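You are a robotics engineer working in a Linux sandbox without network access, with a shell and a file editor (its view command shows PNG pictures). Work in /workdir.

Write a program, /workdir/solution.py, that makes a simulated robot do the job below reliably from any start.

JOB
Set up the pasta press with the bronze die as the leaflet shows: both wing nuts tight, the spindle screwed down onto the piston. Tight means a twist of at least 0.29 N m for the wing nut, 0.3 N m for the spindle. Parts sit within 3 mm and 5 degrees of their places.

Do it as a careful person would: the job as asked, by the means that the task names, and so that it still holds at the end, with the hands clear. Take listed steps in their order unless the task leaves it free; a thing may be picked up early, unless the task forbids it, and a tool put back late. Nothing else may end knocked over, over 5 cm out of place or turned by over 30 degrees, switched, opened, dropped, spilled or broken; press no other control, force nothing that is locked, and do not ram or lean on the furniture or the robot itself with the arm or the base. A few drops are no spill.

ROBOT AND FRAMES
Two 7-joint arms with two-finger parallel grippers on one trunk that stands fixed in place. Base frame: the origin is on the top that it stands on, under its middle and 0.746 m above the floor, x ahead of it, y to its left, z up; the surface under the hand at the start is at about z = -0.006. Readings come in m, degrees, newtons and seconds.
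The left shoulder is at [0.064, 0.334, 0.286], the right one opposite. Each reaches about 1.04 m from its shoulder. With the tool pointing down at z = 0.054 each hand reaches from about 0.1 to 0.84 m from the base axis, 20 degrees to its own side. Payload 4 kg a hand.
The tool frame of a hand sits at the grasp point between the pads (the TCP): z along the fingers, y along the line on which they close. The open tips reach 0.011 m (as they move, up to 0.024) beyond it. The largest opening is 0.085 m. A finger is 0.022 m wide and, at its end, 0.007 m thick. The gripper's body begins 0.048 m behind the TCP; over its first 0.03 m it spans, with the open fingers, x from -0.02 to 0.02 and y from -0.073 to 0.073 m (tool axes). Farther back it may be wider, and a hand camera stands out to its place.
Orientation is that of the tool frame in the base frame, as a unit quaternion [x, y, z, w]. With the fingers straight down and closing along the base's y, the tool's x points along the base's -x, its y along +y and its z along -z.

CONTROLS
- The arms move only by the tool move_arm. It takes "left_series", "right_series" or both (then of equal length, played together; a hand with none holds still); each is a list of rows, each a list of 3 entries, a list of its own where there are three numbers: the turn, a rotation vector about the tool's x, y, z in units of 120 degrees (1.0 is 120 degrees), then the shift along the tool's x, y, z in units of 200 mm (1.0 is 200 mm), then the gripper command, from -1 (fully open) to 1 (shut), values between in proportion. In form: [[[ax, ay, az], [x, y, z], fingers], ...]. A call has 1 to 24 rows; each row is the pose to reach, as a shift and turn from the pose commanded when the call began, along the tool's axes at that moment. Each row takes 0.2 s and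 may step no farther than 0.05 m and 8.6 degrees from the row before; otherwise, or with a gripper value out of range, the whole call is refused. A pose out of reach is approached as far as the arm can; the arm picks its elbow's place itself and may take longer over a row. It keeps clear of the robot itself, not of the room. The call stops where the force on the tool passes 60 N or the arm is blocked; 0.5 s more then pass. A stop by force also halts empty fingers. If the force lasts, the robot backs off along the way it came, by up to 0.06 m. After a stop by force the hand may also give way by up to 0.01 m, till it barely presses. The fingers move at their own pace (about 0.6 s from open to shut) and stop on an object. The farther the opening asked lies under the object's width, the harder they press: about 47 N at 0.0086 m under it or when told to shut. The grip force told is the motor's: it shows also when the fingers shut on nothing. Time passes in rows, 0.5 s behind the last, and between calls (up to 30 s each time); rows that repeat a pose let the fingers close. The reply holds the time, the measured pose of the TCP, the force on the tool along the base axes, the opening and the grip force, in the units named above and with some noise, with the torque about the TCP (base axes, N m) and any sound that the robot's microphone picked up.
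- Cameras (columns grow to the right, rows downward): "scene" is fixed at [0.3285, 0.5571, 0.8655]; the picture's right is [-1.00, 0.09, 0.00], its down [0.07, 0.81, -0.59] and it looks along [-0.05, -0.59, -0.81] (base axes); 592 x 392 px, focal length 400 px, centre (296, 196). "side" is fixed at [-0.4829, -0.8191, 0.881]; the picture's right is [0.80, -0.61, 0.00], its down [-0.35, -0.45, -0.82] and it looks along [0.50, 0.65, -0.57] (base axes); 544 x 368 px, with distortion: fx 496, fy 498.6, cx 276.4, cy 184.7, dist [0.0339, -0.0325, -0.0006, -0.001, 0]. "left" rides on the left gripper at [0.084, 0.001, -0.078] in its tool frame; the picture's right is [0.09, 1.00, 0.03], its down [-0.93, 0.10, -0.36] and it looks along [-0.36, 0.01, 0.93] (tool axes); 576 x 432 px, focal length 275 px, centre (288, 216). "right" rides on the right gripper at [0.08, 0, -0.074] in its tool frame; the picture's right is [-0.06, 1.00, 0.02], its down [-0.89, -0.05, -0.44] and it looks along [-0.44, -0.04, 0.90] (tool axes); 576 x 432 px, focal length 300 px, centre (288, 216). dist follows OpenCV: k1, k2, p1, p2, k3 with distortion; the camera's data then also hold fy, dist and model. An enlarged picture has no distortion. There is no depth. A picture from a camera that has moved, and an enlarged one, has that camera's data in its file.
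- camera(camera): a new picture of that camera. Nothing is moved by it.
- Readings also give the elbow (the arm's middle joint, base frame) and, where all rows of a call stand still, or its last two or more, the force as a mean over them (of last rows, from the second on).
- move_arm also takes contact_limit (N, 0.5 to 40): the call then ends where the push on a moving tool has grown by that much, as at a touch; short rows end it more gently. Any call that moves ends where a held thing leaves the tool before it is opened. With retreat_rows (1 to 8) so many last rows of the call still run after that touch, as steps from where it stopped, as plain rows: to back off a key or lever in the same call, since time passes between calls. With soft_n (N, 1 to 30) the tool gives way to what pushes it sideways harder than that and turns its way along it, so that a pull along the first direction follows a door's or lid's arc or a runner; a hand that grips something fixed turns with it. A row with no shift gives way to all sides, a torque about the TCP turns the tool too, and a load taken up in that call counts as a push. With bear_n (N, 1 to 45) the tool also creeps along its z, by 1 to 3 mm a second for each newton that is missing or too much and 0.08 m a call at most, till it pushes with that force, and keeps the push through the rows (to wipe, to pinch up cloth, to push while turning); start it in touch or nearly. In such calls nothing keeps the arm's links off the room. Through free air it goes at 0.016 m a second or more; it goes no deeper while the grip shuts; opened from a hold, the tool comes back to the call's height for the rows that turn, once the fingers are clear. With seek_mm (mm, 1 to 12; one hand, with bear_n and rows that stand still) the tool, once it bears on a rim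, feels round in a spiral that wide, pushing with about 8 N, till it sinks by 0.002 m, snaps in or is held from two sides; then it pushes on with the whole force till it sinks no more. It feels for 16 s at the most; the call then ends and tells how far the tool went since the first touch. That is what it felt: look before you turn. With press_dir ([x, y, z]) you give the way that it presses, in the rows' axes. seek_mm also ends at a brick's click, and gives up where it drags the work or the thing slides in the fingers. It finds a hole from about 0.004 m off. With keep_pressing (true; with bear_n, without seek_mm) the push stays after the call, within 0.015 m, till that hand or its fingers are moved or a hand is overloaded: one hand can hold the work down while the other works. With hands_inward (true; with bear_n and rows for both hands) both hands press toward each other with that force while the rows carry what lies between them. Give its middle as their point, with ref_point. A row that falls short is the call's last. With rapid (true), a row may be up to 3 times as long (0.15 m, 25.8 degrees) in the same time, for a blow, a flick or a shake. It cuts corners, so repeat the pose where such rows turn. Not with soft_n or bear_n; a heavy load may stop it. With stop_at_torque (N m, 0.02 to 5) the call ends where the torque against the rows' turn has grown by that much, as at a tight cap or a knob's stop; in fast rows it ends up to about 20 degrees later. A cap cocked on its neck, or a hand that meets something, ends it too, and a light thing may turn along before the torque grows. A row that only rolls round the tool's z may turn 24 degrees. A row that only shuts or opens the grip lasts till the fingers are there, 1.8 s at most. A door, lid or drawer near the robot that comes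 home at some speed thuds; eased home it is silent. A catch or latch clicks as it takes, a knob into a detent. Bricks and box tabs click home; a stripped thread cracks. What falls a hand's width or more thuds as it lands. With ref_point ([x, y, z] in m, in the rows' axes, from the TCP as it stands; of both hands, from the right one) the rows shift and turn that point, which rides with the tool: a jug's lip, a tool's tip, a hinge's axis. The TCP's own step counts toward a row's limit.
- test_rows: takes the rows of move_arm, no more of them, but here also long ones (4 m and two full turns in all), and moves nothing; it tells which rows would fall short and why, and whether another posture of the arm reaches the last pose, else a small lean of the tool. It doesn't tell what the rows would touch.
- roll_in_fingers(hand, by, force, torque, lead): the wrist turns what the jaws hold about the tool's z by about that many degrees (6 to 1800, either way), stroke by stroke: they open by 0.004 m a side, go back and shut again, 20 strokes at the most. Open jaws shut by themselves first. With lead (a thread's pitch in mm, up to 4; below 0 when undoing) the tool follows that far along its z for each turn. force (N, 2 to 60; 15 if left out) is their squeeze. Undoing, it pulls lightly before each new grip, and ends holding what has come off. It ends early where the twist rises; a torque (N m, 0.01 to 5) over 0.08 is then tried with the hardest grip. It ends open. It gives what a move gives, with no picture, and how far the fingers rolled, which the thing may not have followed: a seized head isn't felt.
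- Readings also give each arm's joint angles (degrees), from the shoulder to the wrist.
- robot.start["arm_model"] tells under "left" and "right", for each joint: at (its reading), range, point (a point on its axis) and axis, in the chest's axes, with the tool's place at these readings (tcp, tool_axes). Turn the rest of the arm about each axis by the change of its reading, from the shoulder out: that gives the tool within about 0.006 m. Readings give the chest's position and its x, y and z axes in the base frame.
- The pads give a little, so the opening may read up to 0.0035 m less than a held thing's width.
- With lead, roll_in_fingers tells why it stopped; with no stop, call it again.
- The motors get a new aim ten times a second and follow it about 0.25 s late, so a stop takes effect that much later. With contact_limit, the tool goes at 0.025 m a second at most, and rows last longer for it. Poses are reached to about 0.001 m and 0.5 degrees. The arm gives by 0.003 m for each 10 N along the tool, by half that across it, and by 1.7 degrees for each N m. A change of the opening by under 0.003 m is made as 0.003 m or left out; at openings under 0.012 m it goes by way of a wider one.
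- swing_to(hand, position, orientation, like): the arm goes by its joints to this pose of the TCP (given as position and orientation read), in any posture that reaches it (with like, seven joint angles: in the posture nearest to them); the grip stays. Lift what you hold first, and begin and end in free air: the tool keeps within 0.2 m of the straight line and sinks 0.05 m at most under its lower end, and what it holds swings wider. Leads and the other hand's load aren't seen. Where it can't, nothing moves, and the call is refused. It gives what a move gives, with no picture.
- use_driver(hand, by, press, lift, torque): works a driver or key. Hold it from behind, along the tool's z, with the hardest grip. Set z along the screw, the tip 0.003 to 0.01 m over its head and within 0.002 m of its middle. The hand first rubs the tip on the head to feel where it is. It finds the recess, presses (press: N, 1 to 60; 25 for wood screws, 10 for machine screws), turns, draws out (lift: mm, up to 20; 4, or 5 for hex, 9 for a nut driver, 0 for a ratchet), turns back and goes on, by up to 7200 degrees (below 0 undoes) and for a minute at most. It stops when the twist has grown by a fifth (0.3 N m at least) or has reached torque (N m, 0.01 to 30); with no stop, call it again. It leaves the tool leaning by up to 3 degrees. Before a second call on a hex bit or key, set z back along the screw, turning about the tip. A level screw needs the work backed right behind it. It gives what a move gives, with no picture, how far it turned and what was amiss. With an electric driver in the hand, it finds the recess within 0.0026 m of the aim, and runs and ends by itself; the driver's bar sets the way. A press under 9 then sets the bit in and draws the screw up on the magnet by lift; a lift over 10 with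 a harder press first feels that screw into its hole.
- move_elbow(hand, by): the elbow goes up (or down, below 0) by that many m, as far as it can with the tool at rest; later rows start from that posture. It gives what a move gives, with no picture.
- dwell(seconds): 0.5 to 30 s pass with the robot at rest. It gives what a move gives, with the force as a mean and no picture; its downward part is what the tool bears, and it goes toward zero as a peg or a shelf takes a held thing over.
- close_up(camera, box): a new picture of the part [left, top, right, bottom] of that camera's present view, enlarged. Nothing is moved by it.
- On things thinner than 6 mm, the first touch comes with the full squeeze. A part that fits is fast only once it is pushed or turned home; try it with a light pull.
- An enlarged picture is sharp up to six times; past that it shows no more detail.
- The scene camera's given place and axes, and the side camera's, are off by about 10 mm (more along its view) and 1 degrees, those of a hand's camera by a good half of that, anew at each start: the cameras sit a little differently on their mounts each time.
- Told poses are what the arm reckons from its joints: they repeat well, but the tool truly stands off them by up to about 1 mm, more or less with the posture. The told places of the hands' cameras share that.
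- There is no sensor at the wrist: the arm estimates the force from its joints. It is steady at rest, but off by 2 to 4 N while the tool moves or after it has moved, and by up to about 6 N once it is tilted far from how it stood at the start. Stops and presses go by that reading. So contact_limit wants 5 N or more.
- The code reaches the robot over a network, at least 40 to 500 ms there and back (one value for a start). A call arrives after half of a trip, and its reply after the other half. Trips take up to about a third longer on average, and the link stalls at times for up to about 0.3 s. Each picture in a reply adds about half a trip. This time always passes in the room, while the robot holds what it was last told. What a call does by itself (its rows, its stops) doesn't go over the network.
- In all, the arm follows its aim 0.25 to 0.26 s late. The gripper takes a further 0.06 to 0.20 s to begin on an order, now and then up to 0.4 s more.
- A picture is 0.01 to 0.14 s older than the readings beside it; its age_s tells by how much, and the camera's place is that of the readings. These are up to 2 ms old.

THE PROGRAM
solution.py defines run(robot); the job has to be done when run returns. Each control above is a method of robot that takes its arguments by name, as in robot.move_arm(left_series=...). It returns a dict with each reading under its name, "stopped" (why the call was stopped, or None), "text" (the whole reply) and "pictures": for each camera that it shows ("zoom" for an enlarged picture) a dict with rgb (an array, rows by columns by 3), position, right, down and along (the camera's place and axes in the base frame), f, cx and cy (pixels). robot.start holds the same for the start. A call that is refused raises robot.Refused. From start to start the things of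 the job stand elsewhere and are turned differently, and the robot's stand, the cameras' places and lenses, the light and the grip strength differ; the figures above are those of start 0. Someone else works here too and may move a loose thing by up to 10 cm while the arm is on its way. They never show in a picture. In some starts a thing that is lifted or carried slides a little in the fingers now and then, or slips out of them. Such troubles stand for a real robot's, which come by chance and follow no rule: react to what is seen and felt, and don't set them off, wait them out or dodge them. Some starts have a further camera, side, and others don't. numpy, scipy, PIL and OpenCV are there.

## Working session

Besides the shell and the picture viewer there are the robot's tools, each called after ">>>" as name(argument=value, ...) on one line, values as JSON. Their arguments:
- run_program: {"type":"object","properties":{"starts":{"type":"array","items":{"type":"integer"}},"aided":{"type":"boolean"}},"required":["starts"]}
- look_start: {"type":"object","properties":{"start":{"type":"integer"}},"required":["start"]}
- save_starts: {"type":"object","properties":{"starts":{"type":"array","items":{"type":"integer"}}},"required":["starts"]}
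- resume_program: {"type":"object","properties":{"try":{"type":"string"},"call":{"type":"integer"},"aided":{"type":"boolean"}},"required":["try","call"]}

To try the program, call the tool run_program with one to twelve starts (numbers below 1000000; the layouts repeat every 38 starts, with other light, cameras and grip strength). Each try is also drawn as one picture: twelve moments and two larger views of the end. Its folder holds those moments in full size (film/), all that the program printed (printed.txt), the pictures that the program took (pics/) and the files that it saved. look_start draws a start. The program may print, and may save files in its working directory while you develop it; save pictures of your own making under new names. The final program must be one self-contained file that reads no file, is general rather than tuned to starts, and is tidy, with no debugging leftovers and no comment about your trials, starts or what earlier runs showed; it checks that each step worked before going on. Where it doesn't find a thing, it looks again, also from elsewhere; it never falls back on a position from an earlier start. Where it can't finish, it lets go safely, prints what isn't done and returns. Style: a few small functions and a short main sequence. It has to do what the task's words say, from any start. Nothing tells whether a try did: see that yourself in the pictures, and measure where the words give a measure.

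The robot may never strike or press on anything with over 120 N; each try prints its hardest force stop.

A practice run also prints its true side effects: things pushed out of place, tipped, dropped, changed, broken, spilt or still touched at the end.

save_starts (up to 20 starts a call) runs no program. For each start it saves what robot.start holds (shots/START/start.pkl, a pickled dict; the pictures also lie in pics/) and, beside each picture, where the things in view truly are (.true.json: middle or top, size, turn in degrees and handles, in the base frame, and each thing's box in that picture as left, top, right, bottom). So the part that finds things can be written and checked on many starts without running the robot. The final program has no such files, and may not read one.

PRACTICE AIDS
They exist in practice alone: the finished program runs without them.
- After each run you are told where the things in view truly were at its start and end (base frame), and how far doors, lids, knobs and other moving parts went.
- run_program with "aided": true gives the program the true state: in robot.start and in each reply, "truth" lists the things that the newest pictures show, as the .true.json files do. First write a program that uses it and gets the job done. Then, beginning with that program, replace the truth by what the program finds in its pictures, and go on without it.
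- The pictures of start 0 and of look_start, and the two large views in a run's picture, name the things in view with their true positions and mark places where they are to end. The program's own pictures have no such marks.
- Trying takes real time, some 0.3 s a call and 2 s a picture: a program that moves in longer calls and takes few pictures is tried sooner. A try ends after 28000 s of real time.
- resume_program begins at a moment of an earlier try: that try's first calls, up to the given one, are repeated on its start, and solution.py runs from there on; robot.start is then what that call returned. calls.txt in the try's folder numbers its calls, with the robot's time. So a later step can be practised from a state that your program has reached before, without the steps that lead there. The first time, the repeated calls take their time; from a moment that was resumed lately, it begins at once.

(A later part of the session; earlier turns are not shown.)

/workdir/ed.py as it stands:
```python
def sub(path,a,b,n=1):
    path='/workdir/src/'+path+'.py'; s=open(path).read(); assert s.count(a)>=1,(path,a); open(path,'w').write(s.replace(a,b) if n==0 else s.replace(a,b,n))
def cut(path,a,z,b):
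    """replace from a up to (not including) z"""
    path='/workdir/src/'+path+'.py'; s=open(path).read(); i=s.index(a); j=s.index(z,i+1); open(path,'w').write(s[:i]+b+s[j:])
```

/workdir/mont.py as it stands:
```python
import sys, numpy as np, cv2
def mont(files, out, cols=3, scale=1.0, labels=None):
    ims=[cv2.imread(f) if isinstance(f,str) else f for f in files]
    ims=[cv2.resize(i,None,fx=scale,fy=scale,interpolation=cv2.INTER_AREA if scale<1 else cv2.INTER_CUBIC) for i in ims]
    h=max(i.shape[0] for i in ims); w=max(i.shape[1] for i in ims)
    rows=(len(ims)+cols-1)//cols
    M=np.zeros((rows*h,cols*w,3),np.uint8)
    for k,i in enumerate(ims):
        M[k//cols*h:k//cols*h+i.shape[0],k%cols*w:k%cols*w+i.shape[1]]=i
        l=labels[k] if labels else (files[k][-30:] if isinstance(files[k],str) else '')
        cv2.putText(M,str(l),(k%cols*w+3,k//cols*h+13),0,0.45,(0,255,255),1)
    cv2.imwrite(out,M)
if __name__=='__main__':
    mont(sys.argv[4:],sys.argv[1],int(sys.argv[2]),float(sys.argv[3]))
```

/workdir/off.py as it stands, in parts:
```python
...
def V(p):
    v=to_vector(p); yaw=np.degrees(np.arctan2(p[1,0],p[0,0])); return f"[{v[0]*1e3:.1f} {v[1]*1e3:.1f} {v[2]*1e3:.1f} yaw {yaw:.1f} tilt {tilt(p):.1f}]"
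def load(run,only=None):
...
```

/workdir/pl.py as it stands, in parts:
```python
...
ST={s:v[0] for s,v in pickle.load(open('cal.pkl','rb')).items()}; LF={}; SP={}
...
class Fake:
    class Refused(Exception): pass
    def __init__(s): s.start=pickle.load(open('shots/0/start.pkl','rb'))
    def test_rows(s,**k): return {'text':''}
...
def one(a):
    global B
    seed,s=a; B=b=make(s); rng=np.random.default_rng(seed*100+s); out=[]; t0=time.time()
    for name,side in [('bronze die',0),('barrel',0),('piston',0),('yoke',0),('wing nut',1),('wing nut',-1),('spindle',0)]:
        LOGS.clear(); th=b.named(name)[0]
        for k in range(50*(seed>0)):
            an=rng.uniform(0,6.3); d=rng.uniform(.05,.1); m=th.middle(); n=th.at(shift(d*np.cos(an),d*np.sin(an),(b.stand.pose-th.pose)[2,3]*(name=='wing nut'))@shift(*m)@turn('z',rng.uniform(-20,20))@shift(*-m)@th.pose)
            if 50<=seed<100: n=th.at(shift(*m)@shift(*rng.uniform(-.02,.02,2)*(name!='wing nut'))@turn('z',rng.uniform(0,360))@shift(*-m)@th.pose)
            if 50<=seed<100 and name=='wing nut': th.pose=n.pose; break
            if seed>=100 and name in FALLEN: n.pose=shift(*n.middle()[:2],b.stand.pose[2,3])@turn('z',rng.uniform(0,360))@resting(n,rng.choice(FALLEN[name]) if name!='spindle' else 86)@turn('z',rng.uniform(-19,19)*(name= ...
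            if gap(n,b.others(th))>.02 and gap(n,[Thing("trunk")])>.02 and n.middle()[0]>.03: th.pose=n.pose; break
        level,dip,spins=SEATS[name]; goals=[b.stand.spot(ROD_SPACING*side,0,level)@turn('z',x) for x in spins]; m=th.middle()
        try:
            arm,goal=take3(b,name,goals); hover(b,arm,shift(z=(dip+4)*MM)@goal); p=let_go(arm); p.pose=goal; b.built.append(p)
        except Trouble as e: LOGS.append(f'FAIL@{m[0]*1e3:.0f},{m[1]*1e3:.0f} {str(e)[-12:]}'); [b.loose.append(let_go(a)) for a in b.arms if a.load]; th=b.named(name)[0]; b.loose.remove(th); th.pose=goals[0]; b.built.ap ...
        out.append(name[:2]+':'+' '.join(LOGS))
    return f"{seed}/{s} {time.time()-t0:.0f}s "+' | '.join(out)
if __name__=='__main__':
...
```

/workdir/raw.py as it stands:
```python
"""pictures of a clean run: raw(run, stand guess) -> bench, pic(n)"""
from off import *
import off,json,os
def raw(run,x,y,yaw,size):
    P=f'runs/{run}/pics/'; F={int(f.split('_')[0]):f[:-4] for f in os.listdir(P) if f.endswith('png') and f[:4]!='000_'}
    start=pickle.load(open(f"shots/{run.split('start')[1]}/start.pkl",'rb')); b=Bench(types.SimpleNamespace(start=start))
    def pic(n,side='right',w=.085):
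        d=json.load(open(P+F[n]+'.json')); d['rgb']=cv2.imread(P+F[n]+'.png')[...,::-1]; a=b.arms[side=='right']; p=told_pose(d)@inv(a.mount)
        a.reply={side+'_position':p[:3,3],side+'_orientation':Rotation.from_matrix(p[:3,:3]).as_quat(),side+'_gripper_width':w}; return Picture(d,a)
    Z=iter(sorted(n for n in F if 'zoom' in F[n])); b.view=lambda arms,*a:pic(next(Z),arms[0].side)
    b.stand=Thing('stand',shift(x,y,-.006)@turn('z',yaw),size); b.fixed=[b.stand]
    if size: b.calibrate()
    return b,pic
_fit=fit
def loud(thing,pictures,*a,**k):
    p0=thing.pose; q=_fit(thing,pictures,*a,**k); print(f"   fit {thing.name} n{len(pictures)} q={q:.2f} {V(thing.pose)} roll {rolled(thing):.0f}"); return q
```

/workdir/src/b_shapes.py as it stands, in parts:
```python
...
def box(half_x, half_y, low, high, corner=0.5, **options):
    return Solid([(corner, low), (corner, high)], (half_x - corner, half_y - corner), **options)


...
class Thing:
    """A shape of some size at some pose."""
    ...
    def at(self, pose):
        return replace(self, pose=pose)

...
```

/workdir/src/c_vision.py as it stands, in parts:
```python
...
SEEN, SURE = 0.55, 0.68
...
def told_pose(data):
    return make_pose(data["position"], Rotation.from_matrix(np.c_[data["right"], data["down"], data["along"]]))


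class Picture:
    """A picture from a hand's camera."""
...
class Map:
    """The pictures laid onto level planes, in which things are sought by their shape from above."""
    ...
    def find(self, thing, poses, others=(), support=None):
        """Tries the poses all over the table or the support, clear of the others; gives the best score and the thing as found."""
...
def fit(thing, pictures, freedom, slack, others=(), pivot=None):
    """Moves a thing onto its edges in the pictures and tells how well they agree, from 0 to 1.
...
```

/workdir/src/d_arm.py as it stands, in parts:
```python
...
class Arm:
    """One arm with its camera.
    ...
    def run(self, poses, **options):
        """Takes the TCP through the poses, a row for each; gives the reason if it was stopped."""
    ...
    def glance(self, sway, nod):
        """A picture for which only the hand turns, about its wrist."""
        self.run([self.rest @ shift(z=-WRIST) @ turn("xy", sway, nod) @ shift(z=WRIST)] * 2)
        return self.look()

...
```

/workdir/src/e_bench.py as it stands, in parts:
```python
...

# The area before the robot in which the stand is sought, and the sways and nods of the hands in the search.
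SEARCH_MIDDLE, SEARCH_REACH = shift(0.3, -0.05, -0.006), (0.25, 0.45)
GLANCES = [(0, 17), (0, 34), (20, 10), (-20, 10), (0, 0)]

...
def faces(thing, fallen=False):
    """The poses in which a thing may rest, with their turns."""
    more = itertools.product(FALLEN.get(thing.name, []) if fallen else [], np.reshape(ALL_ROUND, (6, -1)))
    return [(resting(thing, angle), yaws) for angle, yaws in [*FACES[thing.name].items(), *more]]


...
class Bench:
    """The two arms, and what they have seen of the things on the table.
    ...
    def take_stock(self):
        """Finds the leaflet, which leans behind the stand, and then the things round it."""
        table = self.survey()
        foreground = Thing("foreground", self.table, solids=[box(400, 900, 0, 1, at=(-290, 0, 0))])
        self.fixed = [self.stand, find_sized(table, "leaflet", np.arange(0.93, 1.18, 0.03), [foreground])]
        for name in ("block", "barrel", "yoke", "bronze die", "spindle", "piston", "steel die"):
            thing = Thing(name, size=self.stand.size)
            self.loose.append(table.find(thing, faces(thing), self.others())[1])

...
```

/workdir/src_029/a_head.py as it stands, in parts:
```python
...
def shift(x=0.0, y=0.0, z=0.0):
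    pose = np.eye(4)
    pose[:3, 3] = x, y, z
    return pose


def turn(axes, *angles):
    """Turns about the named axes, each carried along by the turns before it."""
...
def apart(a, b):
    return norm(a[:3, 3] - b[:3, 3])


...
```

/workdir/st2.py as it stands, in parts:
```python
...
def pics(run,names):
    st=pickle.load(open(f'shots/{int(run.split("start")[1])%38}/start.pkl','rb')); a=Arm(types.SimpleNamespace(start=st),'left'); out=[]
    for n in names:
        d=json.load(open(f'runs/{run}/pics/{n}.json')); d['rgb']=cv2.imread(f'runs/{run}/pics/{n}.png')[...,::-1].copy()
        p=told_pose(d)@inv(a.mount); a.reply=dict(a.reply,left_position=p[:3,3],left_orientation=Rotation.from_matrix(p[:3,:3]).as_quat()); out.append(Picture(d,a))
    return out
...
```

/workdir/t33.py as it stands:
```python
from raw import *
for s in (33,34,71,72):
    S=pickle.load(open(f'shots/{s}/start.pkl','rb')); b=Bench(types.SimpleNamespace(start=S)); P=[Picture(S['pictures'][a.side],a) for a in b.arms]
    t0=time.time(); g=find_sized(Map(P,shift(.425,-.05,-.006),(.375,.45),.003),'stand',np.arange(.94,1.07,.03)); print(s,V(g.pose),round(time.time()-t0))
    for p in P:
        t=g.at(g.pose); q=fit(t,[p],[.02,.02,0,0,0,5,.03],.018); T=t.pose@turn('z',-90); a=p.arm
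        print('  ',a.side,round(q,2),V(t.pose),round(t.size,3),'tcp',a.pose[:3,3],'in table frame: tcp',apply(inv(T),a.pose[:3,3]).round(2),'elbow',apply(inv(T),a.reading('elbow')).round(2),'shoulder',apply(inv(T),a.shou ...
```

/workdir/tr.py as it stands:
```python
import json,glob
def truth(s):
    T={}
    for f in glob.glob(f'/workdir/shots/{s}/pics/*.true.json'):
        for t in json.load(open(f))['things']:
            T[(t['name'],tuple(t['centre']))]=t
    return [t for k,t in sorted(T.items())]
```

```bash
cd /workdir && python3 mont.py v/m.png 2 1.3 shots/33/pics/000_scene.png shots/33/pics/000_side.png shots/34/pics/000_scene.png shots/34/pics/000_side.png 2>&1 || ls shots/34/pics; cat off.py | head -50; python3 - <<'E'
import json,glob
for s in (33,34,71,72):
    seen={}
    for f in glob.glob(f'/workdir/shots/{s}/pics/*.true.json'):
        d=json.load(open(f))
        for t in (d if isinstance(d,list) else d.get('things',d)):
            seen[(t['name'],tuple(t.get('centre',t.get('top',[0]))))]=t
    print(s)
    for k,t in sorted(seen.items()): print('  ',k,t.get('yaw'),t.get('size'))
E
```

```text
"""offline helpers: load a run's log.pkl as Pictures"""
import glob, pickle, types, time, sys
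exec(''.join(open(p).read() for p in sorted(glob.glob('/workdir/src/[a-w]_*.py'))))
from tr import truth
from mont import mont
np.set_printoptions(suppress=True,precision=4,linewidth=200)
def V(p):
    v=to_vector(p); yaw=np.degrees(np.arctan2(p[1,0],p[0,0])); return f"[{v[0]*1e3:.1f} {v[1]*1e3:.1f} {v[2]*1e3:.1f} yaw {yaw:.1f} tilt {tilt(p):.1f}]"
def load(run,only=None):
    global D
    D=pickle.load(open(f'/workdir/runs/{run}/log.pkl','rb'))
    robot=types.SimpleNamespace(start=D['start'])
    arms={s:Arm(robot,s) for s in('left','right')}; P=[]
    for i,d in enumerate(D['pics']):
        if only is not None and i not in only: P.append(None); continue
        a=arms[d['side']]; a.reply=d['reply']; d['rgb']=cv2.imdecode(d['jpg'],1); a.camera_error=d['err']
        P.append(Picture(d,a))
    load.fits=D.get('fits'); load.robot=robot; load.D=D
    return arms,P
def draw(pic,things,k=1,others=(),col=(0,255,0)):
    im=cv2.resize((255*np.clip(pic.image[...,::-1]/255.,0,1)**.7).astype(np.uint8),None,fx=k,fy=k,interpolation=cv2.INTER_CUBIC if k>=1 else cv2.INTER_AREA)
    for t in things:
        for u,v in (pic.project(t.edges(pic.camera[:3,3],[pic.hand,*others] if t.name!='hand' else [])[:,0])+.5)*k:
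            if 0<=u<im.shape[1] and 0<=v<im.shape[0]: im[int(v),int(u)]=col
    return im
def show(run,ks,cols=3,k=.8):
    arms,P=load(run); ims=[]; L=[]
    for i in ks:
        f=load.fits[i]; ims.append(draw(P[f['pics'][-1]],[Thing(*f['out'])],k,[Thing(*o) for o in f['others']])); L.append(f"#{i} {f['q']:.2f}")
    mont(ims,'v/a.png',cols,1,L)
if __name__=='__main__':
    show(sys.argv[1],[int(x) for x in sys.argv[2:]],*((2,1.2) if len(sys.argv)<5 else (3,.8) if len(sys.argv)<12 else (4,.6)))
33
   ('bronze die', (0.548, -0.238, 0.0)) 22.0 [0.05, 0.05, 0.014]
   ('leaflet', (0.575, 0.278, 0.132)) -4.0 [0.442, 0.203, 0.279]
   ('loaded barrel', (0.321, 0.098, 0.031)) -93.0 [0.06, 0.06, 0.076]
   ('piston', (0.219, 0.178, 0.011)) -12.0 [0.046, 0.046, 0.036]
   ('spindle', (0.451, 0.076, 0.004)) 178.0 [0.098, 0.026, 0.09]
   ('steel ribbon die', (0.324, 0.026, 0.0)) -4.0 [0.05, 0.05, 0.014]
   ('wing nut', (0.819, -0.09, 0.038)) -70.0 [0.042, 0.017, 0.023]
   ('wing nut', (0.855, -0.149, 0.038)) -36.0 [0.042, 0.017, 0.023]
   ('yoke', (0.414, -0.211, 0.008)) -48.0 [0.136, 0.044, 0.03]
34
   ('bronze die', (0.177, 0.147, 0.005)) -97.0 [0.048, 0.048, 0.014]
   ('leaflet', (0.626, 0.227, 0.14)) -10.0 [0.449, 0.206, 0.284]
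   ('loaded barrel', (0.443, 0.082, 0.035)) -94.0 [0.058, 0.058, 0.074]
   ('piston', (0.22, -0.071, 0.016)) 108.0 [0.045, 0.045, 0.035]
   ('spindle', (0.593, 0.031, 0.012)) -21.0 [0.095, 0.025, 0.087]
   ('steel ribbon die', (0.286, 0.039, 0.005)) -7.0 [0.048, 0.048, 0.014]
   ('wing nut', (0.757, 0.021, 0.043)) -60.0 [0.041, 0.016, 0.022]
   ('wing nut', (0.834, 0.006, 0.043)) -131.0 [0.041, 0.016, 0.022]
   ('yoke', (0.756, -0.169, 0.013)) -86.0 [0.132, 0.043, 0.029]
71
   ('bronze die', (0.548, -0.238, 0.0)) 22.0 [0.05, 0.05, 0.014]
   ('leaflet', (0.575, 0.278, 0.132)) -4.0 [0.442, 0.203, 0.279]
   ('loaded barrel', (0.321, 0.098, 0.031)) -93.0 [0.06, 0.06, 0.076]
   ('piston', (0.219, 0.178, 0.011)) -12.0 [0.046, 0.046, 0.036]
   ('spindle', (0.451, 0.073, 0.004)) 178.0 [0.098, 0.026, 0.09]
   ('steel ribbon die', (0.324, 0.026, 0.0)) -4.0 [0.05, 0.05, 0.014]
   ('wing nut', (0.819, -0.09, 0.038)) -70.0 [0.042, 0.017, 0.023]
   ('wing nut', (0.855, -0.149, 0.038)) -36.0 [0.042, 0.017, 0.023]
   ('yoke', (0.414, -0.211, 0.008)) -48.0 [0.136, 0.044, 0.03]
72
   ('bronze die', (0.177, 0.147, 0.005)) -97.0 [0.048, 0.048, 0.014]
   ('leaflet', (0.626, 0.227, 0.14)) -10.0 [0.449, 0.206, 0.284]
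   ('loaded barrel', (0.443, 0.082, 0.035)) -94.0 [0.058, 0.058, 0.074]
   ('piston', (0.22, -0.071, 0.016)) 108.0 [0.045, 0.045, 0.035]
   ('spindle', (0.588, 0.027, 0.013)) -18.0 [0.095, 0.025, 0.087]
   ('steel ribbon die', (0.286, 0.039, 0.005)) -7.0 [0.048, 0.048, 0.014]
   ('wing nut', (0.757, 0.021, 0.043)) -60.0 [0.041, 0.016, 0.022]
   ('wing nut', (0.834, 0.006, 0.043)) -131.0 [0.041, 0.016, 0.022]
   ('yoke', (0.756, -0.169, 0.013)) -86.0 [0.132, 0.043, 0.029]
```

View /workdir/v/m.png

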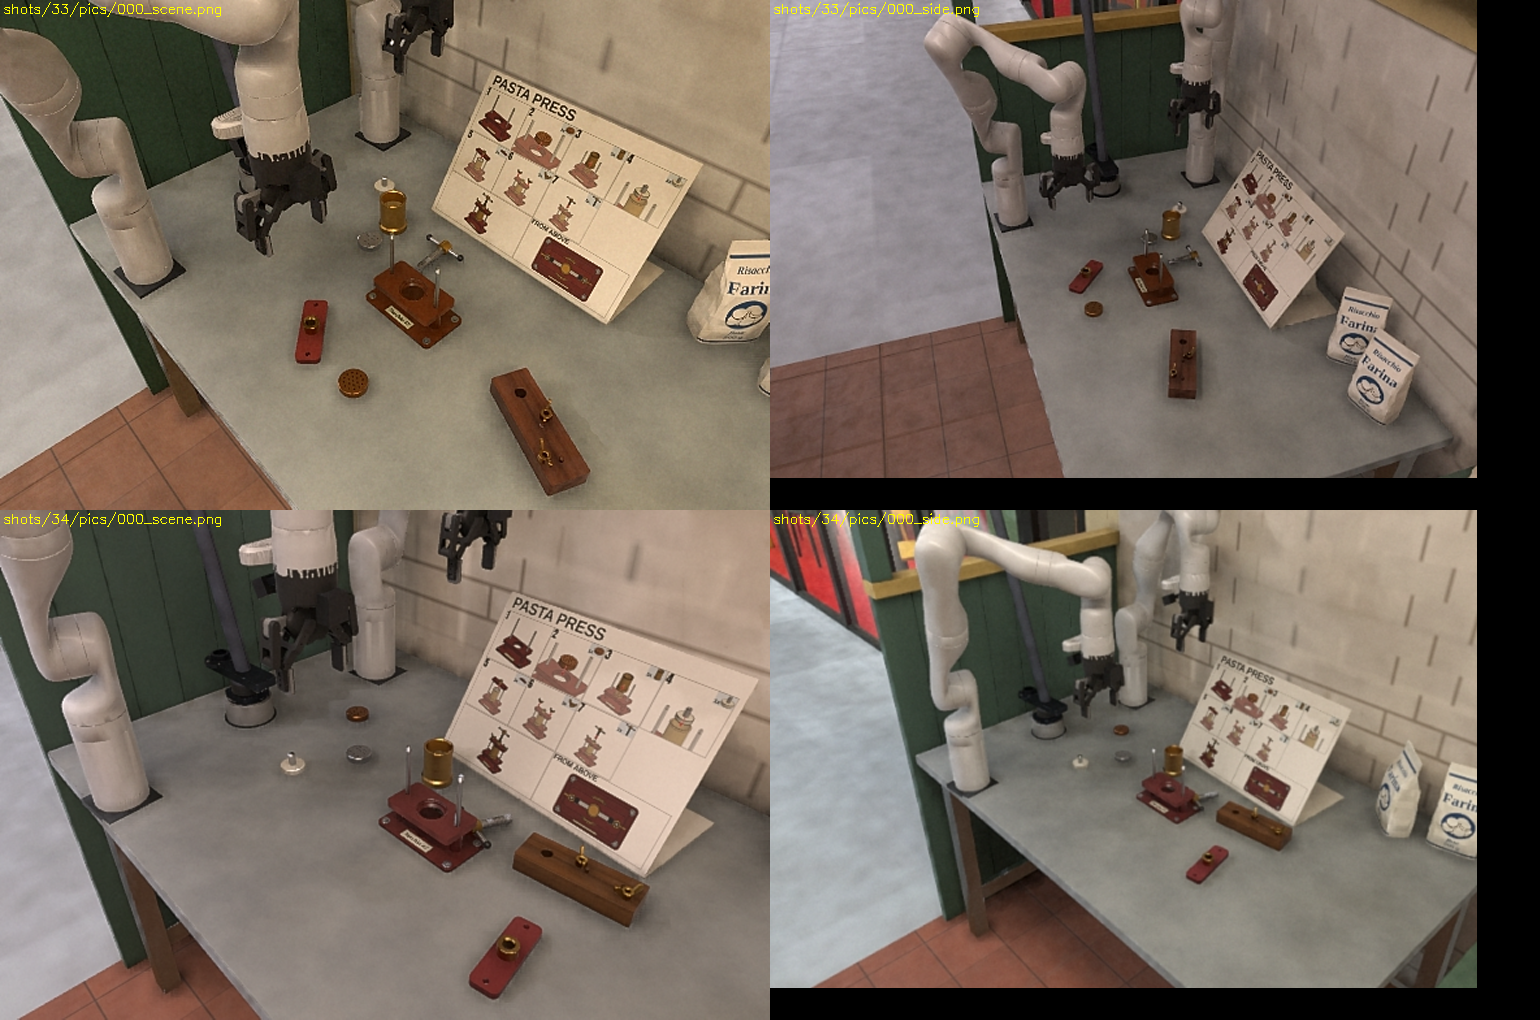

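```bash
cd /workdir && cat tr.py; python3 -c "
import pickle,numpy as np
from pl import ST,V
for s in sorted(ST): print(s,V(ST[s]))
"; ls runs | tail -12; cat runs/071*start33/printed.txt | tail -30
```

```text
import json,glob
def truth(s):
    T={}
    for f in glob.glob(f'/workdir/shots/{s}/pics/*.true.json'):
        for t in json.load(open(f))['things']:
            T[(t['name'],tuple(t['centre']))]=t
    return [t for k,t in sorted(T.items())]
0 [253.8 61.4 -6.4 yaw 84.0 tilt 0.0]
1 [277.8 -70.7 -2.2 yaw 83.8 tilt 0.0]
2 [297.8 15.0 -9.1 yaw 93.7 tilt 0.0]
3 [229.1 72.7 -6.7 yaw 87.5 tilt 0.0]
4 [281.6 98.7 -3.5 yaw 86.9 tilt 0.0]
5 [330.0 48.0 1.7 yaw 89.6 tilt 0.0]
6 [237.2 75.4 -0.1 yaw 92.8 tilt 0.0]
7 [278.9 49.2 -6.0 yaw 84.3 tilt 0.0]
8 [225.3 19.9 -1.5 yaw 92.1 tilt 0.0]
9 [279.8 11.6 -4.3 yaw 89.5 tilt 0.0]
10 [284.4 93.5 -1.9 yaw 89.0 tilt 0.0]
11 [322.2 61.9 -5.5 yaw 88.7 tilt 0.0]
12 [287.1 -198.2 -8.0 yaw 90.9 tilt 0.0]
13 [297.4 -7.2 -10.1 yaw 89.6 tilt 0.0]
14 [239.1 16.5 -0.6 yaw 94.9 tilt 0.0]
15 [303.3 -54.8 -4.9 yaw 87.2 tilt 0.0]
16 [265.0 35.1 -3.8 yaw 84.6 tilt 0.0]
17 [298.9 -85.8 -10.5 yaw 90.5 tilt 0.0]
18 [278.6 2.0 -2.7 yaw 84.1 tilt 0.0]
19 [278.7 91.3 -4.0 yaw 93.5 tilt 0.0]
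20 [319.3 56.5 -7.0 yaw 89.3 tilt 0.0]
21 [288.7 -114.5 -2.7 yaw 141.6 tilt 0.0]
22 [238.6 44.8 -1.8 yaw 83.0 tilt 0.0]
23 [318.7 -76.9 -0.6 yaw 92.4 tilt 0.0]
24 [279.5 29.6 -1.7 yaw 93.9 tilt 0.0]
25 [245.1 115.8 -0.8 yaw 87.5 tilt 0.0]
26 [318.7 -32.3 -1.0 yaw 92.1 tilt 0.0]
27 [291.8 -67.1 -7.0 yaw 94.9 tilt 0.0]
28 [307.9 -67.3 -10.4 yaw 92.3 tilt 0.0]
29 [248.9 55.8 -2.6 yaw 85.4 tilt 0.0]
30 [266.6 61.5 -1.4 yaw 87.2 tilt 0.0]
31 [327.6 82.5 -7.2 yaw 88.8 tilt 0.0]
070_start28
070_start29
070_start30
070_start31
071_start100
071_start33
071_start34
071_start35
071_start36
071_start37
071_start66
071_start70
Trouble: the stand was not found
Trouble: the stand was not found
Trouble: the stand was not found
Trouble: the stand was not found
Trouble: the stand was not found
Trouble: the stand was not found
Trouble: the stand was not found
Trouble: the stand was not found
Not done: find the parts; put in the bronze die; put on the barrel; push in the piston; put on the yoke; start the first wing nut; run down the first wing nut; start the second wing nut; tighten the second wing nut; tighten the first wing nut; start the spindle; tighten the spindle
```

```bash
cd /workdir && export OMP_NUM_THREADS=1 && python3 t33.py; python3 - <<'E'
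from ed import *
sub('e_bench','''# The area before the robot in which the stand is sought, and the sways and nods of the hands in the search.
SEARCH_MIDDLE, SEARCH_REACH = shift(0.3, -0.05, -0.006), (0.25, 0.45)
GLANCES = [(0, 17), (0, 34), (20, 10), (-20, 10), (0, 0)]''','''# The area before the robot in which the stand is sought, and the inward sways and the nods of the hands in the search.
SEARCH_MIDDLE, SEARCH_REACH = shift(0.42, 0, -0.006), (0.37, 0.48)
GLANCES = [(0, 17), (0, 34), (0, 0), (20, 10), (20, 30)]''')
sub('d_arm','turn("xy", sway, nod)','turn("xy", sway * self.sign, nod)')
E
python3 - <<'E'
from pl import *
b=Bench(Fake())
for a in b.arms:
    Arm.look=lambda *a:None
    p0=a.pose; a.glance(20,10); print(a.side,(a.pose-p0)[:3,3])
E
ls runs | awk -F_ '{print $1}' | uniq -c | tail -25 | tr '\n' ' '; ls runs/071_start33/pics | head -12; du -sh runs
```

```text
33 [509.0 -44.0 -6.0 yaw 176.0 tilt 0.0] 1
   left 0.66 [506.0 -43.5 -6.0 yaw 176.2 tilt 0.0] 0.994 tcp [0.3518 0.1319 0.3721] in table frame: tcp [0.16 0.17 0.38] elbow [0.35 0.42 0.71] shoulder [0.34 0.47 0.29] [  9.   7. -29.  88.   3.  86. 143.]
   right 0.8 [507.8 -44.6 -6.0 yaw 176.5 tilt 0.0] 0.997 tcp [ 0.4771 -0.261   0.3124] in table frame: tcp [-0.22  0.02  0.32] elbow [-0.42  0.25  0.66] shoulder [-0.31  0.43  0.29] [-33.  31. -70.  85.  29.  84. 143.]
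34 [533.0 -47.0 -6.0 yaw 176.0 tilt 0.0] 1
   left 0.75 [532.2 -43.2 -6.0 yaw 174.7 tilt 0.0] 0.981 tcp [0.4315 0.1578 0.3657] in table frame: tcp [0.19 0.12 0.37] elbow [0.35 0.39 0.7 ] shoulder [0.33 0.5  0.29] [ -0.  16. -34.  80.   9.  87. 147.]
   right 0.74 [530.3 -50.5 -6.0 yaw 173.3 tilt 0.0] 0.952 tcp [ 0.4241 -0.1771  0.305 ] in table frame: tcp [-0.14  0.09  0.31] elbow [-0.38  0.29  0.68] shoulder [-0.33  0.43  0.29] [-20.  22. -61.  91.  20.  78. 137.]
71 [500.0 -50.0 -6.0 yaw 176.0 tilt 0.0] 1
   left 0.79 [508.7 -43.6 -6.0 yaw 175.7 tilt 0.0] 0.996 tcp [0.4298 0.1629 0.3204] in table frame: tcp [0.2  0.09 0.33] elbow [0.34 0.37 0.7 ] shoulder [0.34 0.48 0.29] [  5.  15. -26.  88.   7.  78. 149.]
   right 0.77 [498.5 -51.8 -6.0 yaw 175.7 tilt 0.0] 0.996 tcp [ 0.3283 -0.183   0.3953] in table frame: tcp [-0.14  0.16  0.4 ] elbow [-0.32  0.42  0.71] shoulder [-0.31  0.42  0.29] [ 28.  -1.  -1.  91.   0.  90. 152.]
72 [530.0 -47.0 -6.0 yaw 176.0 tilt 0.0] 1
   left 0.71 [531.8 -48.2 -6.0 yaw 174.5 tilt 0.0] 0.972 tcp [0.4078 0.2126 0.314 ] in table frame: tcp [0.25 0.15 0.32] elbow [0.36 0.43 0.71] shoulder [0.33 0.51 0.29] [-13.  12. -38.  95.   7.  76. 154.]
   right 0.7 [531.2 -43.2 -6.0 yaw 174.6 tilt 0.0] 0.966 tcp [ 0.412  -0.2048  0.3428] in table frame: tcp [-0.17  0.1   0.35] elbow [-0.38  0.33  0.69] shoulder [-0.33  0.44  0.29] [-27.  17. -62.  89.  15.  83. 144.]
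left [-0.0537 -0.1042  0.0231]
right [-0.0538  0.1042  0.023 ]
      1 045       1 046       1 047       1 048       1 049       1 050       1 051       1 052       8 053       1 054       1 055       1 056       1 057       1 058       8 059       8 060       8 061       8 062      12 064       4 065       8 067       4 068       5 069       4 070       8 071 000_left.json
000_left.png
000_right.json
000_right.png
000_scene.json
000_scene.png
000_side.json
000_side.png
002_left.json
002_left.png
004_right.json
004_right.png
13G	runs
```

>>> save_starts(starts=[109,110,147,148])

```text
shots/109: start.pkl, pics/000_scene.true.json, pics/000_right.true.json, pics/000_left.true.json, pics/000_side.true.json
shots/110: start.pkl, pics/000_scene.true.json, pics/000_right.true.json, pics/000_left.true.json, pics/000_side.true.json
shots/147: start.pkl, pics/000_scene.true.json, pics/000_right.true.json, pics/000_left.true.json, pics/000_side.true.json
shots/148: start.pkl, pics/000_scene.true.json, pics/000_right.true.json, pics/000_left.true.json, pics/000_side.true.json
```

```bash
cd /workdir && export OMP_NUM_THREADS=1 && cat > t_spot.py <<'E'
from raw import *
from multiprocessing import Pool
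import pl
def one(run):
    s=int(run.split('start')[1])
    P=f'runs/{run}/pics/'; F=sorted(f[:-4] for f in os.listdir(P) if f.endswith('png') and f[:4]!='000_')
    if not(F[0].endswith('left') and F[1].endswith('right')): return None
    start=pickle.load(open("shots/0/start.pkl",'rb')); b=Bench(types.SimpleNamespace(start=start)); pics=[]
    for f,a in zip(F,b.arms):
        d=json.load(open(P+f+'.json')); d['rgb']=cv2.imread(P+f+'.png')[...,::-1]; p=told_pose(d)@inv(a.mount)
        a.reply={a.side+'_position':p[:3,3],a.side+'_orientation':Rotation.from_matrix(p[:3,:3]).as_quat(),a.side+'_gripper_width':.085}; pics.append(Picture(d,a))
    M=Map(pics,SEARCH_MIDDLE,SEARCH_REACH,.003); T=[Thing('stand',size=z) for z in np.arange(.94,1.07,.03)]
    sc,g=max((M.find(t,faces(t)) for t in T),key=lambda f:f[0]); s2,g2=max((M.find(t,faces(t),[g]) for t in T),key=lambda f:f[0])
    q=[fit(g.at(g.pose),[p],[.02,.02,0,0,0,5,.03],.018) for p in pics]
    return f"{run} {sc:.2f} {V(g.pose)} next {s2:.2f} q {np.round(q,2)} off {apart(g.pose,pl.ST[s%38])*1e3 if s%38 in pl.ST else -1:.0f}"
if __name__=='__main__':
    for r in Pool(2).imap(one,[r for r in sorted(os.listdir('runs')) if r[:3].isdigit() and int(r[:3])>=64]):
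        if r: print(r,flush=True)
E
time python3 t_spot.py
```

```text
064_start1 0.23 [746.0 -6.0 -6.0 yaw 136.0 tilt 0.0] next 0.21 q [0.21 0.  ] off 473
064_start12 0.26 [389.0 -114.0 -6.0 yaw 32.0 tilt 0.0] next 0.19 q [0.37 0.15] off 132
064_start19 0.53 [278.0 87.0 -6.0 yaw 96.0 tilt 0.0] next 0.30 q [0.77 0.79] off 5
064_start21 0.22 [386.0 -438.0 -6.0 yaw 96.0 tilt 0.0] next 0.21 q [0.   0.16] off 338
064_start23 0.41 [326.0 -78.0 -6.0 yaw 100.0 tilt 0.0] next 0.25 q [0.49 0.  ] off 9
064_start25 0.29 [344.0 -153.0 -6.0 yaw 92.0 tilt 0.0] next 0.25 q [0.   0.18] off 286
064_start3 0.37 [359.0 -153.0 -6.0 yaw 92.0 tilt 0.0] next 0.27 q [0.   0.31] off 260
064_start39 0.29 [284.0 -69.0 -6.0 yaw 76.0 tilt 0.0] next 0.23 q [0.48 0.  ] off 7
064_start5 0.38 [329.0 48.0 -6.0 yaw 88.0 tilt 0.0] next 0.30 q [0.78 0.81] off 8
064_start59 0.24 [377.0 -423.0 -6.0 yaw 136.0 tilt 0.0] next 0.20 q [0.   0.21] off 321
064_start8 0.30 [335.0 -93.0 -6.0 yaw 128.0 tilt 0.0] next 0.27 q [0.29 0.33] off 157
064_start97 0.46 [290.0 -108.0 -6.0 yaw 140.0 tilt 0.0] next 0.25 q [0.78 0.83] off 7
065_start21 0.45 [293.0 -120.0 -6.0 yaw 140.0 tilt 0.0] next 0.20 q [0.81 0.75] off 8
065_start23 0.69 [323.0 -75.0 -6.0 yaw 96.0 tilt 0.0] next 0.33 q [0.74 0.86] off 7
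065_start26 0.41 [326.0 -36.0 -6.0 yaw 92.0 tilt 0.0] next 0.25 q [0.79 0.76] off 10
065_start59 0.50 [290.0 -108.0 -6.0 yaw 140.0 tilt 0.0] next 0.26 q [0.8  0.72] off 7
067_start101 0.66 [248.0 105.0 -6.0 yaw 88.0 tilt 0.0] next 0.33 q [0.88 0.7 ] off 12
067_start102 0.56 [323.0 -36.0 -6.0 yaw 92.0 tilt 0.0] next 0.23 q [0.8  0.73] off 8
067_start135 0.55 [287.0 -114.0 -6.0 yaw 144.0 tilt 0.0] next 0.23 q [0.83 0.77] off 4
067_start153 0.66 [284.0 -72.0 -6.0 yaw 84.0 tilt 0.0] next 0.31 q [0.67 0.85] off 7
067_start155 0.72 [230.0 69.0 -6.0 yaw 88.0 tilt 0.0] next 0.28 q [0.87 0.73] off 4
067_start160 0.46 [224.0 15.0 -6.0 yaw 96.0 tilt 0.0] next 0.31 q [0.58 0.69] off 7
067_start164 0.63 [284.0 -198.0 -6.0 yaw 92.0 tilt 0.0] next 0.26 q [0.79 0.87] off 4
067_start99 0.43 [323.0 -81.0 -6.0 yaw 92.0 tilt 0.0] next 0.28 q [0.72 0.77] off 8
068_start114 0.54 [254.0 57.0 -6.0 yaw 84.0 tilt 0.0] next 0.27 q [0.79 0.74] off 4
068_start119 0.57 [332.0 48.0 -6.0 yaw 88.0 tilt 0.0] next 0.24 q [0.75 0.81] off 8
068_start126 0.47 [284.0 -213.0 -6.0 yaw 92.0 tilt 0.0] next 0.24 q [0.81 0.8 ] off 15
068_start131 0.42 [299.0 -90.0 -6.0 yaw 92.0 tilt 0.0] next 0.30 q [0.77 0.77] off 6
069_start28 0.62 [320.0 -63.0 -6.0 yaw 92.0 tilt 0.0] next 0.25 q [0.75 0.48] off 14
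069_start29 0.47 [254.0 60.0 -6.0 yaw 84.0 tilt 0.0] next 0.31 q [0.75 0.72] off 7
069_start30 0.50 [266.0 66.0 -6.0 yaw 88.0 tilt 0.0] next 0.33 q [0.76 0.78] off 6
069_start31 0.44 [332.0 84.0 -6.0 yaw 88.0 tilt 0.0] next 0.31 q [0.73 0.76] off 5
069_start32 0.44 [284.0 -51.0 -6.0 yaw 84.0 tilt 0.0] next 0.29 q [0.8  0.75] off -1
070_start28 0.62 [320.0 -63.0 -6.0 yaw 92.0 tilt 0.0] next 0.25 q [0.75 0.48] off 14
070_start29 0.47 [254.0 60.0 -6.0 yaw 84.0 tilt 0.0] next 0.31 q [0.75 0.72] off 7
070_start30 0.51 [266.0 66.0 -6.0 yaw 88.0 tilt 0.0] next 0.32 q [0.75 0.78] off 6
070_start31 0.43 [332.0 81.0 -6.0 yaw 88.0 tilt 0.0] next 0.31 q [0.74 0.76] off 5
071_start100 0.41 [290.0 30.0 -6.0 yaw 92.0 tilt 0.0] next 0.36 q [0.75 0.73] off 11
071_start33 0.40 [506.0 -42.0 -6.0 yaw 176.0 tilt 0.0] next 0.21 q [0.63 0.58] off -1
071_start34 0.27 [452.0 81.0 -6.0 yaw 124.0 tilt 0.0] next 0.23 q [0.35 0.28] off -1
071_start35 0.69 [224.0 -54.0 -6.0 yaw 88.0 tilt 0.0] next 0.32 q [0.71 0.  ] off -1
071_start36 0.46 [281.0 36.0 -6.0 yaw 88.0 tilt 0.0] next 0.24 q [0.73 0.48] off -1
071_start37 0.46 [314.0 6.0 -6.0 yaw 80.0 tilt 0.0] next 0.25 q [0.58 0.77] off -1
071_start66 0.60 [308.0 -69.0 -6.0 yaw 92.0 tilt 0.0] next 0.34 q [0.74 0.71] off 5
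071_start70 0.44 [287.0 -45.0 -6.0 yaw 88.0 tilt 0.0] next 0.36 q [0.55 0.55] off -1
real	0m34.920s
user	1m6.874s
sys	0m0.728s
```

```bash
cd /workdir && export OMP_NUM_THREADS=1 && cat > t_flip.py <<'E'
from raw import *
from multiprocessing import Pool
import pl
ST=dict(pl.ST); ST[33]=shift(.506,-.045,-.006)@turn('z',176); ST[34]=shift(.532,-.046,-.006)@turn('z',174.5)
def one(s):
    S=pickle.load(open(f'shots/{s}/start.pkl','rb')); b=Bench(types.SimpleNamespace(start=S)); P=[Picture(S['pictures'][a.side],a) for a in b.arms]; out=f"{s}"
    t0=time.time()
    for a in (-90,90):
        T=ST[s%38]@turn('z',a); fg=Thing("foreground", T, solids=[box(400, 900, 0, 1, at=(-290, 0, 0))]); M=Map(P,T,(.36,.6),.002)
        sc,g=max((M.find(t,faces(t),[fg]) for t in [Thing('leaflet',size=z) for z in np.arange(.93,1.18,.03)]),key=lambda f:f[0])
        out+=f" | {sc:.2f} {V(inv(T)@g.pose)} {g.size:.2f}"
    return out+f" {time.time()-t0:.0f}s"
if __name__=='__main__':
    for r in Pool(2).imap(one,[33,34,71,72,109,110,147,148,21,59,97,0,1,2,3,12]): print(r,flush=True)
E
time python3 t_flip.py; python3 mont.py v/m.png 4 .65 runs/071_start33/pics/002_left.png runs/071_start33/pics/004_right.png runs/071_start34/pics/002_left.png runs/071_start34/pics/004_right.png shots/109/pics/000_left.png shots/109/pics/000_right.png shots/110/pics/000_left.png shots/110/pics/000_right.png
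```

```text
33 | 0.33 [228.0 -44.0 0.0 yaw 0.0 tilt 0.0] 1.11 | 0.16 [356.0 -12.0 0.0 yaw 18.0 tilt 0.0] 0.93 7s
34 | 0.34 [184.0 -70.0 0.0 yaw -4.0 tilt 0.0] 1.17 | 0.16 [330.0 46.0 0.0 yaw 0.0 tilt 0.0] 1.14 7s
71 | 0.35 [230.0 -60.0 0.0 yaw 0.0 tilt 0.0] 1.17 | 0.17 [152.0 -20.0 0.0 yaw 0.0 tilt 0.0] 0.93 7s
72 | 0.30 [174.0 -72.0 0.0 yaw -4.0 tilt 0.0] 1.17 | 0.16 [358.0 70.0 0.0 yaw -4.0 tilt 0.0] 1.08 7s
109 | 0.30 [220.0 -44.0 0.0 yaw 0.0 tilt 0.0] 1.11 | 0.21 [356.0 2.0 0.0 yaw 0.0 tilt 0.0] 0.93 7s
110 | 0.33 [180.0 -72.0 0.0 yaw -4.0 tilt 0.0] 1.17 | 0.14 [302.0 -52.0 0.0 yaw 20.0 tilt 0.0] 0.93 7s
147 | 0.31 [220.0 -48.0 0.0 yaw 2.0 tilt 0.0] 1.08 | 0.19 [122.0 -18.0 0.0 yaw 0.0 tilt 0.0] 0.93 7s
148 | 0.33 [176.0 -62.0 0.0 yaw -4.0 tilt 0.0] 1.17 | 0.10 [358.0 88.0 0.0 yaw -12.0 tilt 0.0] 1.11 7s
21 | 0.44 [204.0 -94.0 0.0 yaw 2.0 tilt 0.0] 1.05 | 0.18 [210.0 360.0 0.0 yaw -24.0 tilt 0.0] 0.93 7s
59 | 0.38 [222.0 -100.0 0.0 yaw -0.0 tilt 0.0] 0.96 | 0.20 [202.0 364.0 0.0 yaw -22.0 tilt 0.0] 1.02 7s
97 | 0.42 [216.0 -92.0 0.0 yaw -0.0 tilt 0.0] 1.02 | 0.20 [206.0 362.0 0.0 yaw -24.0 tilt 0.0] 1.05 7s
0 | 0.38 [246.0 16.0 0.0 yaw -4.0 tilt 0.0] 0.96 | 0.00 [246.0 87.6 6.4 yaw -174.0 tilt 0.0] 0.93 7s
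1 | 0.33 [218.0 62.0 0.0 yaw -6.0 tilt 0.0] 1.08 | 0.00 [283.8 -40.3 2.2 yaw -173.8 tilt 0.0] 0.93 7s
2 | 0.42 [168.0 46.0 0.0 yaw 6.0 tilt 0.0] 0.96 | 0.00 [298.1 -4.2 9.1 yaw 176.3 tilt 0.0] 0.93 7s
3 | 0.38 [246.0 -80.0 0.0 yaw -2.0 tilt 0.0] 1.11 | 0.00 [225.7 82.6 6.7 yaw -177.5 tilt 0.0] 0.93 7s
12 | 0.43 [244.0 106.0 0.0 yaw -4.0 tilt 0.0] 1.02 | 0.00 [284.0 -202.7 8.0 yaw 179.1 tilt 0.0] 0.93 7s
real	0m56.477s
user	1m49.283s
sys	0m1.453s
```

View /workdir/v/m.png

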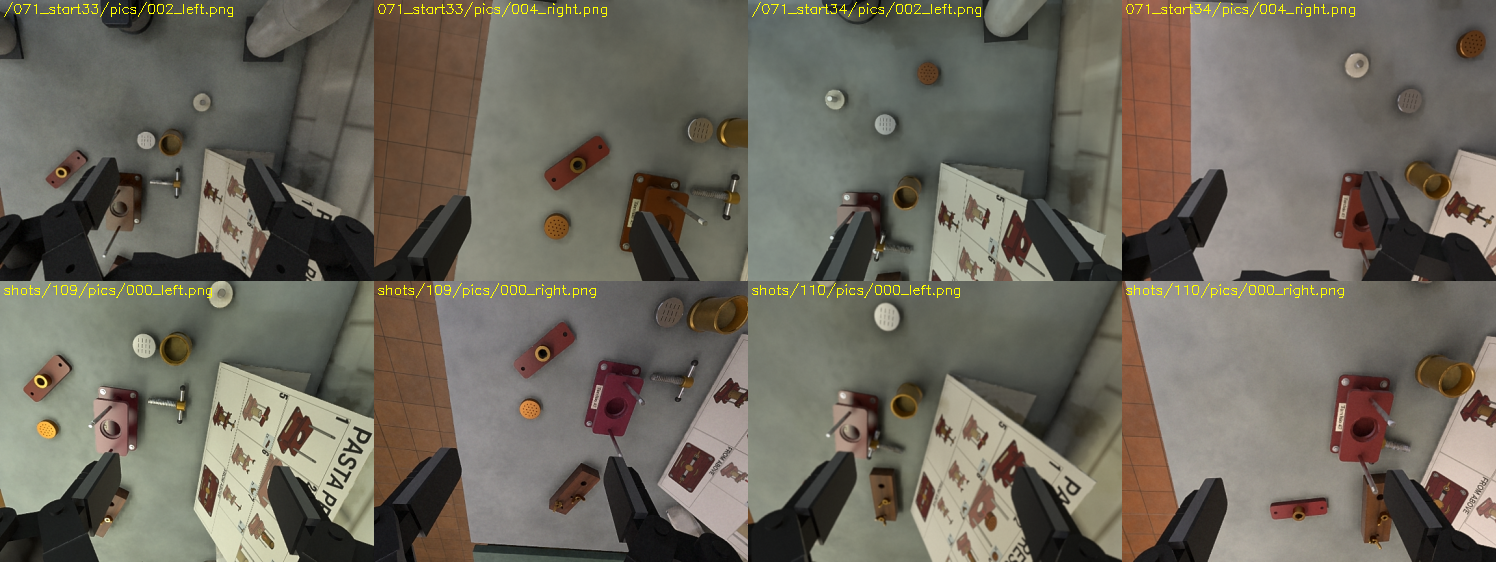

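```bash
cd /workdir && export OMP_NUM_THREADS=1 && cat > t_spot2.py <<'E'
from raw import *
from multiprocessing import Pool
import pl
st=pickle.load(open('st2.pkl','rb'))
for s,(x,y,a) in {32:(.284,-.044,84),33:(.506,-.045,176),34:(.532,-.046,174.5),35:(.230,-.059,86.3),36:(.290,.041,89),37:(.311,.009,84)}.items(): st[s]=pl.ST[s]=shift(x,y,-.006)@turn('z',a)
def one(s):
    S=pickle.load(open(f'shots/{s}/start.pkl','rb')); b=Bench(types.SimpleNamespace(start=S)); pics=[Picture(S['pictures'][a.side],a) for a in b.arms]
    M=Map(pics,SEARCH_MIDDLE,SEARCH_REACH,.003); T=[Thing('stand',size=z) for z in np.arange(.94,1.07,.03)]
    sc,g=max((M.find(t,faces(t)) for t in T),key=lambda f:f[0]); G=[g.at(g.pose) for p in pics]
    q=[fit(t,[p],[.02,.02,0,0,0,5,.03],.018) for t,p in zip(G,pics)]
    return f"{s}:{sc:.2f},q{max(q):.2f},off{apart(G[int(q[0]<SURE)].pose,pl.ST[s%38])*1e3:.0f}"
if __name__=='__main__':
    pickle.dump(st,open('st2.pkl','wb'))
    print('  '.join(Pool(2).map(one,sorted(int(s) for s in os.listdir('shots') if s.isdigit()))))
E
time python3 t_spot2.py
```

```text
0:0.73,q0.74,off5  1:0.23,q0.22,off473  2:0.37,q0.28,off341  3:0.38,q0.32,off246  4:0.41,q0.83,off10  5:0.37,q0.81,off15  6:0.26,q0.23,off255  7:0.55,q0.85,off3  8:0.30,q0.33,off172  9:0.40,q0.80,off8  10:0.26,q0.15,off311  11:0.52,q0.79,off3  12:0.25,q0.35,off126  13:0.53,q0.77,off5  14:0.40,q0.81,off8  15:0.60,q0.82,off7  16:0.58,q0.75,off7  17:0.23,q0.19,off47  18:0.19,q0.19,off352  19:0.54,q0.78,off7  20:0.57,q0.80,off9  21:0.31,q0.86,off8  22:0.35,q0.29,off158  23:0.39,q0.51,off9  24:0.64,q0.78,off5  25:0.29,q0.18,off284  26:0.51,q0.58,off18  27:0.32,q0.15,off276  28:0.32,q0.44,off28  29:0.34,q0.12,off268  30:0.30,q0.29,off196  31:0.46,q0.80,off7  32:0.28,q0.31,off23  33:0.53,q0.80,off2  34:0.40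,q0.75,off3  35:0.25,q0.23,off445  36:0.40,q0.75,off13  37:0.52,q0.60,off4  38:0.32,q0.47,off1  39:0.29,q0.48,off7  40:0.37,q0.86,off4  41:0.36,q0.26,off249  42:0.54,q0.87,off8  43:0.51,q0.80,off8  44:0.30,q0.28,off264  45:0.67,q0.88,off5  46:0.24,q0.26,off160  47:0.27,q0.36,off11  48:0.54,q0.91,off11  49:0.46,q0.76,off7  50:0.51,q0.81,off6  51:0.54,q0.85,off10  52:0.32,q0.21,off223  53:0.53,q0.75,off10  54:0.72,q0.79,off3  55:0.54,q0.90,off5  56:0.29,q0.24,off290  57:0.55,q0.73,off10  59:0.23,q0.21,off320  71:0.32,q0.79,off3  72:0.54,q0.71,off2  97:0.47,q0.82,off9  109:0.34,q0.77,off10  110:0.44,q0.79,off7  147:0.40,q0.82,off15  148:0.51,q0.76,off7
real	0m32.830s
user	0m59.930s
sys	0m0.655s
```

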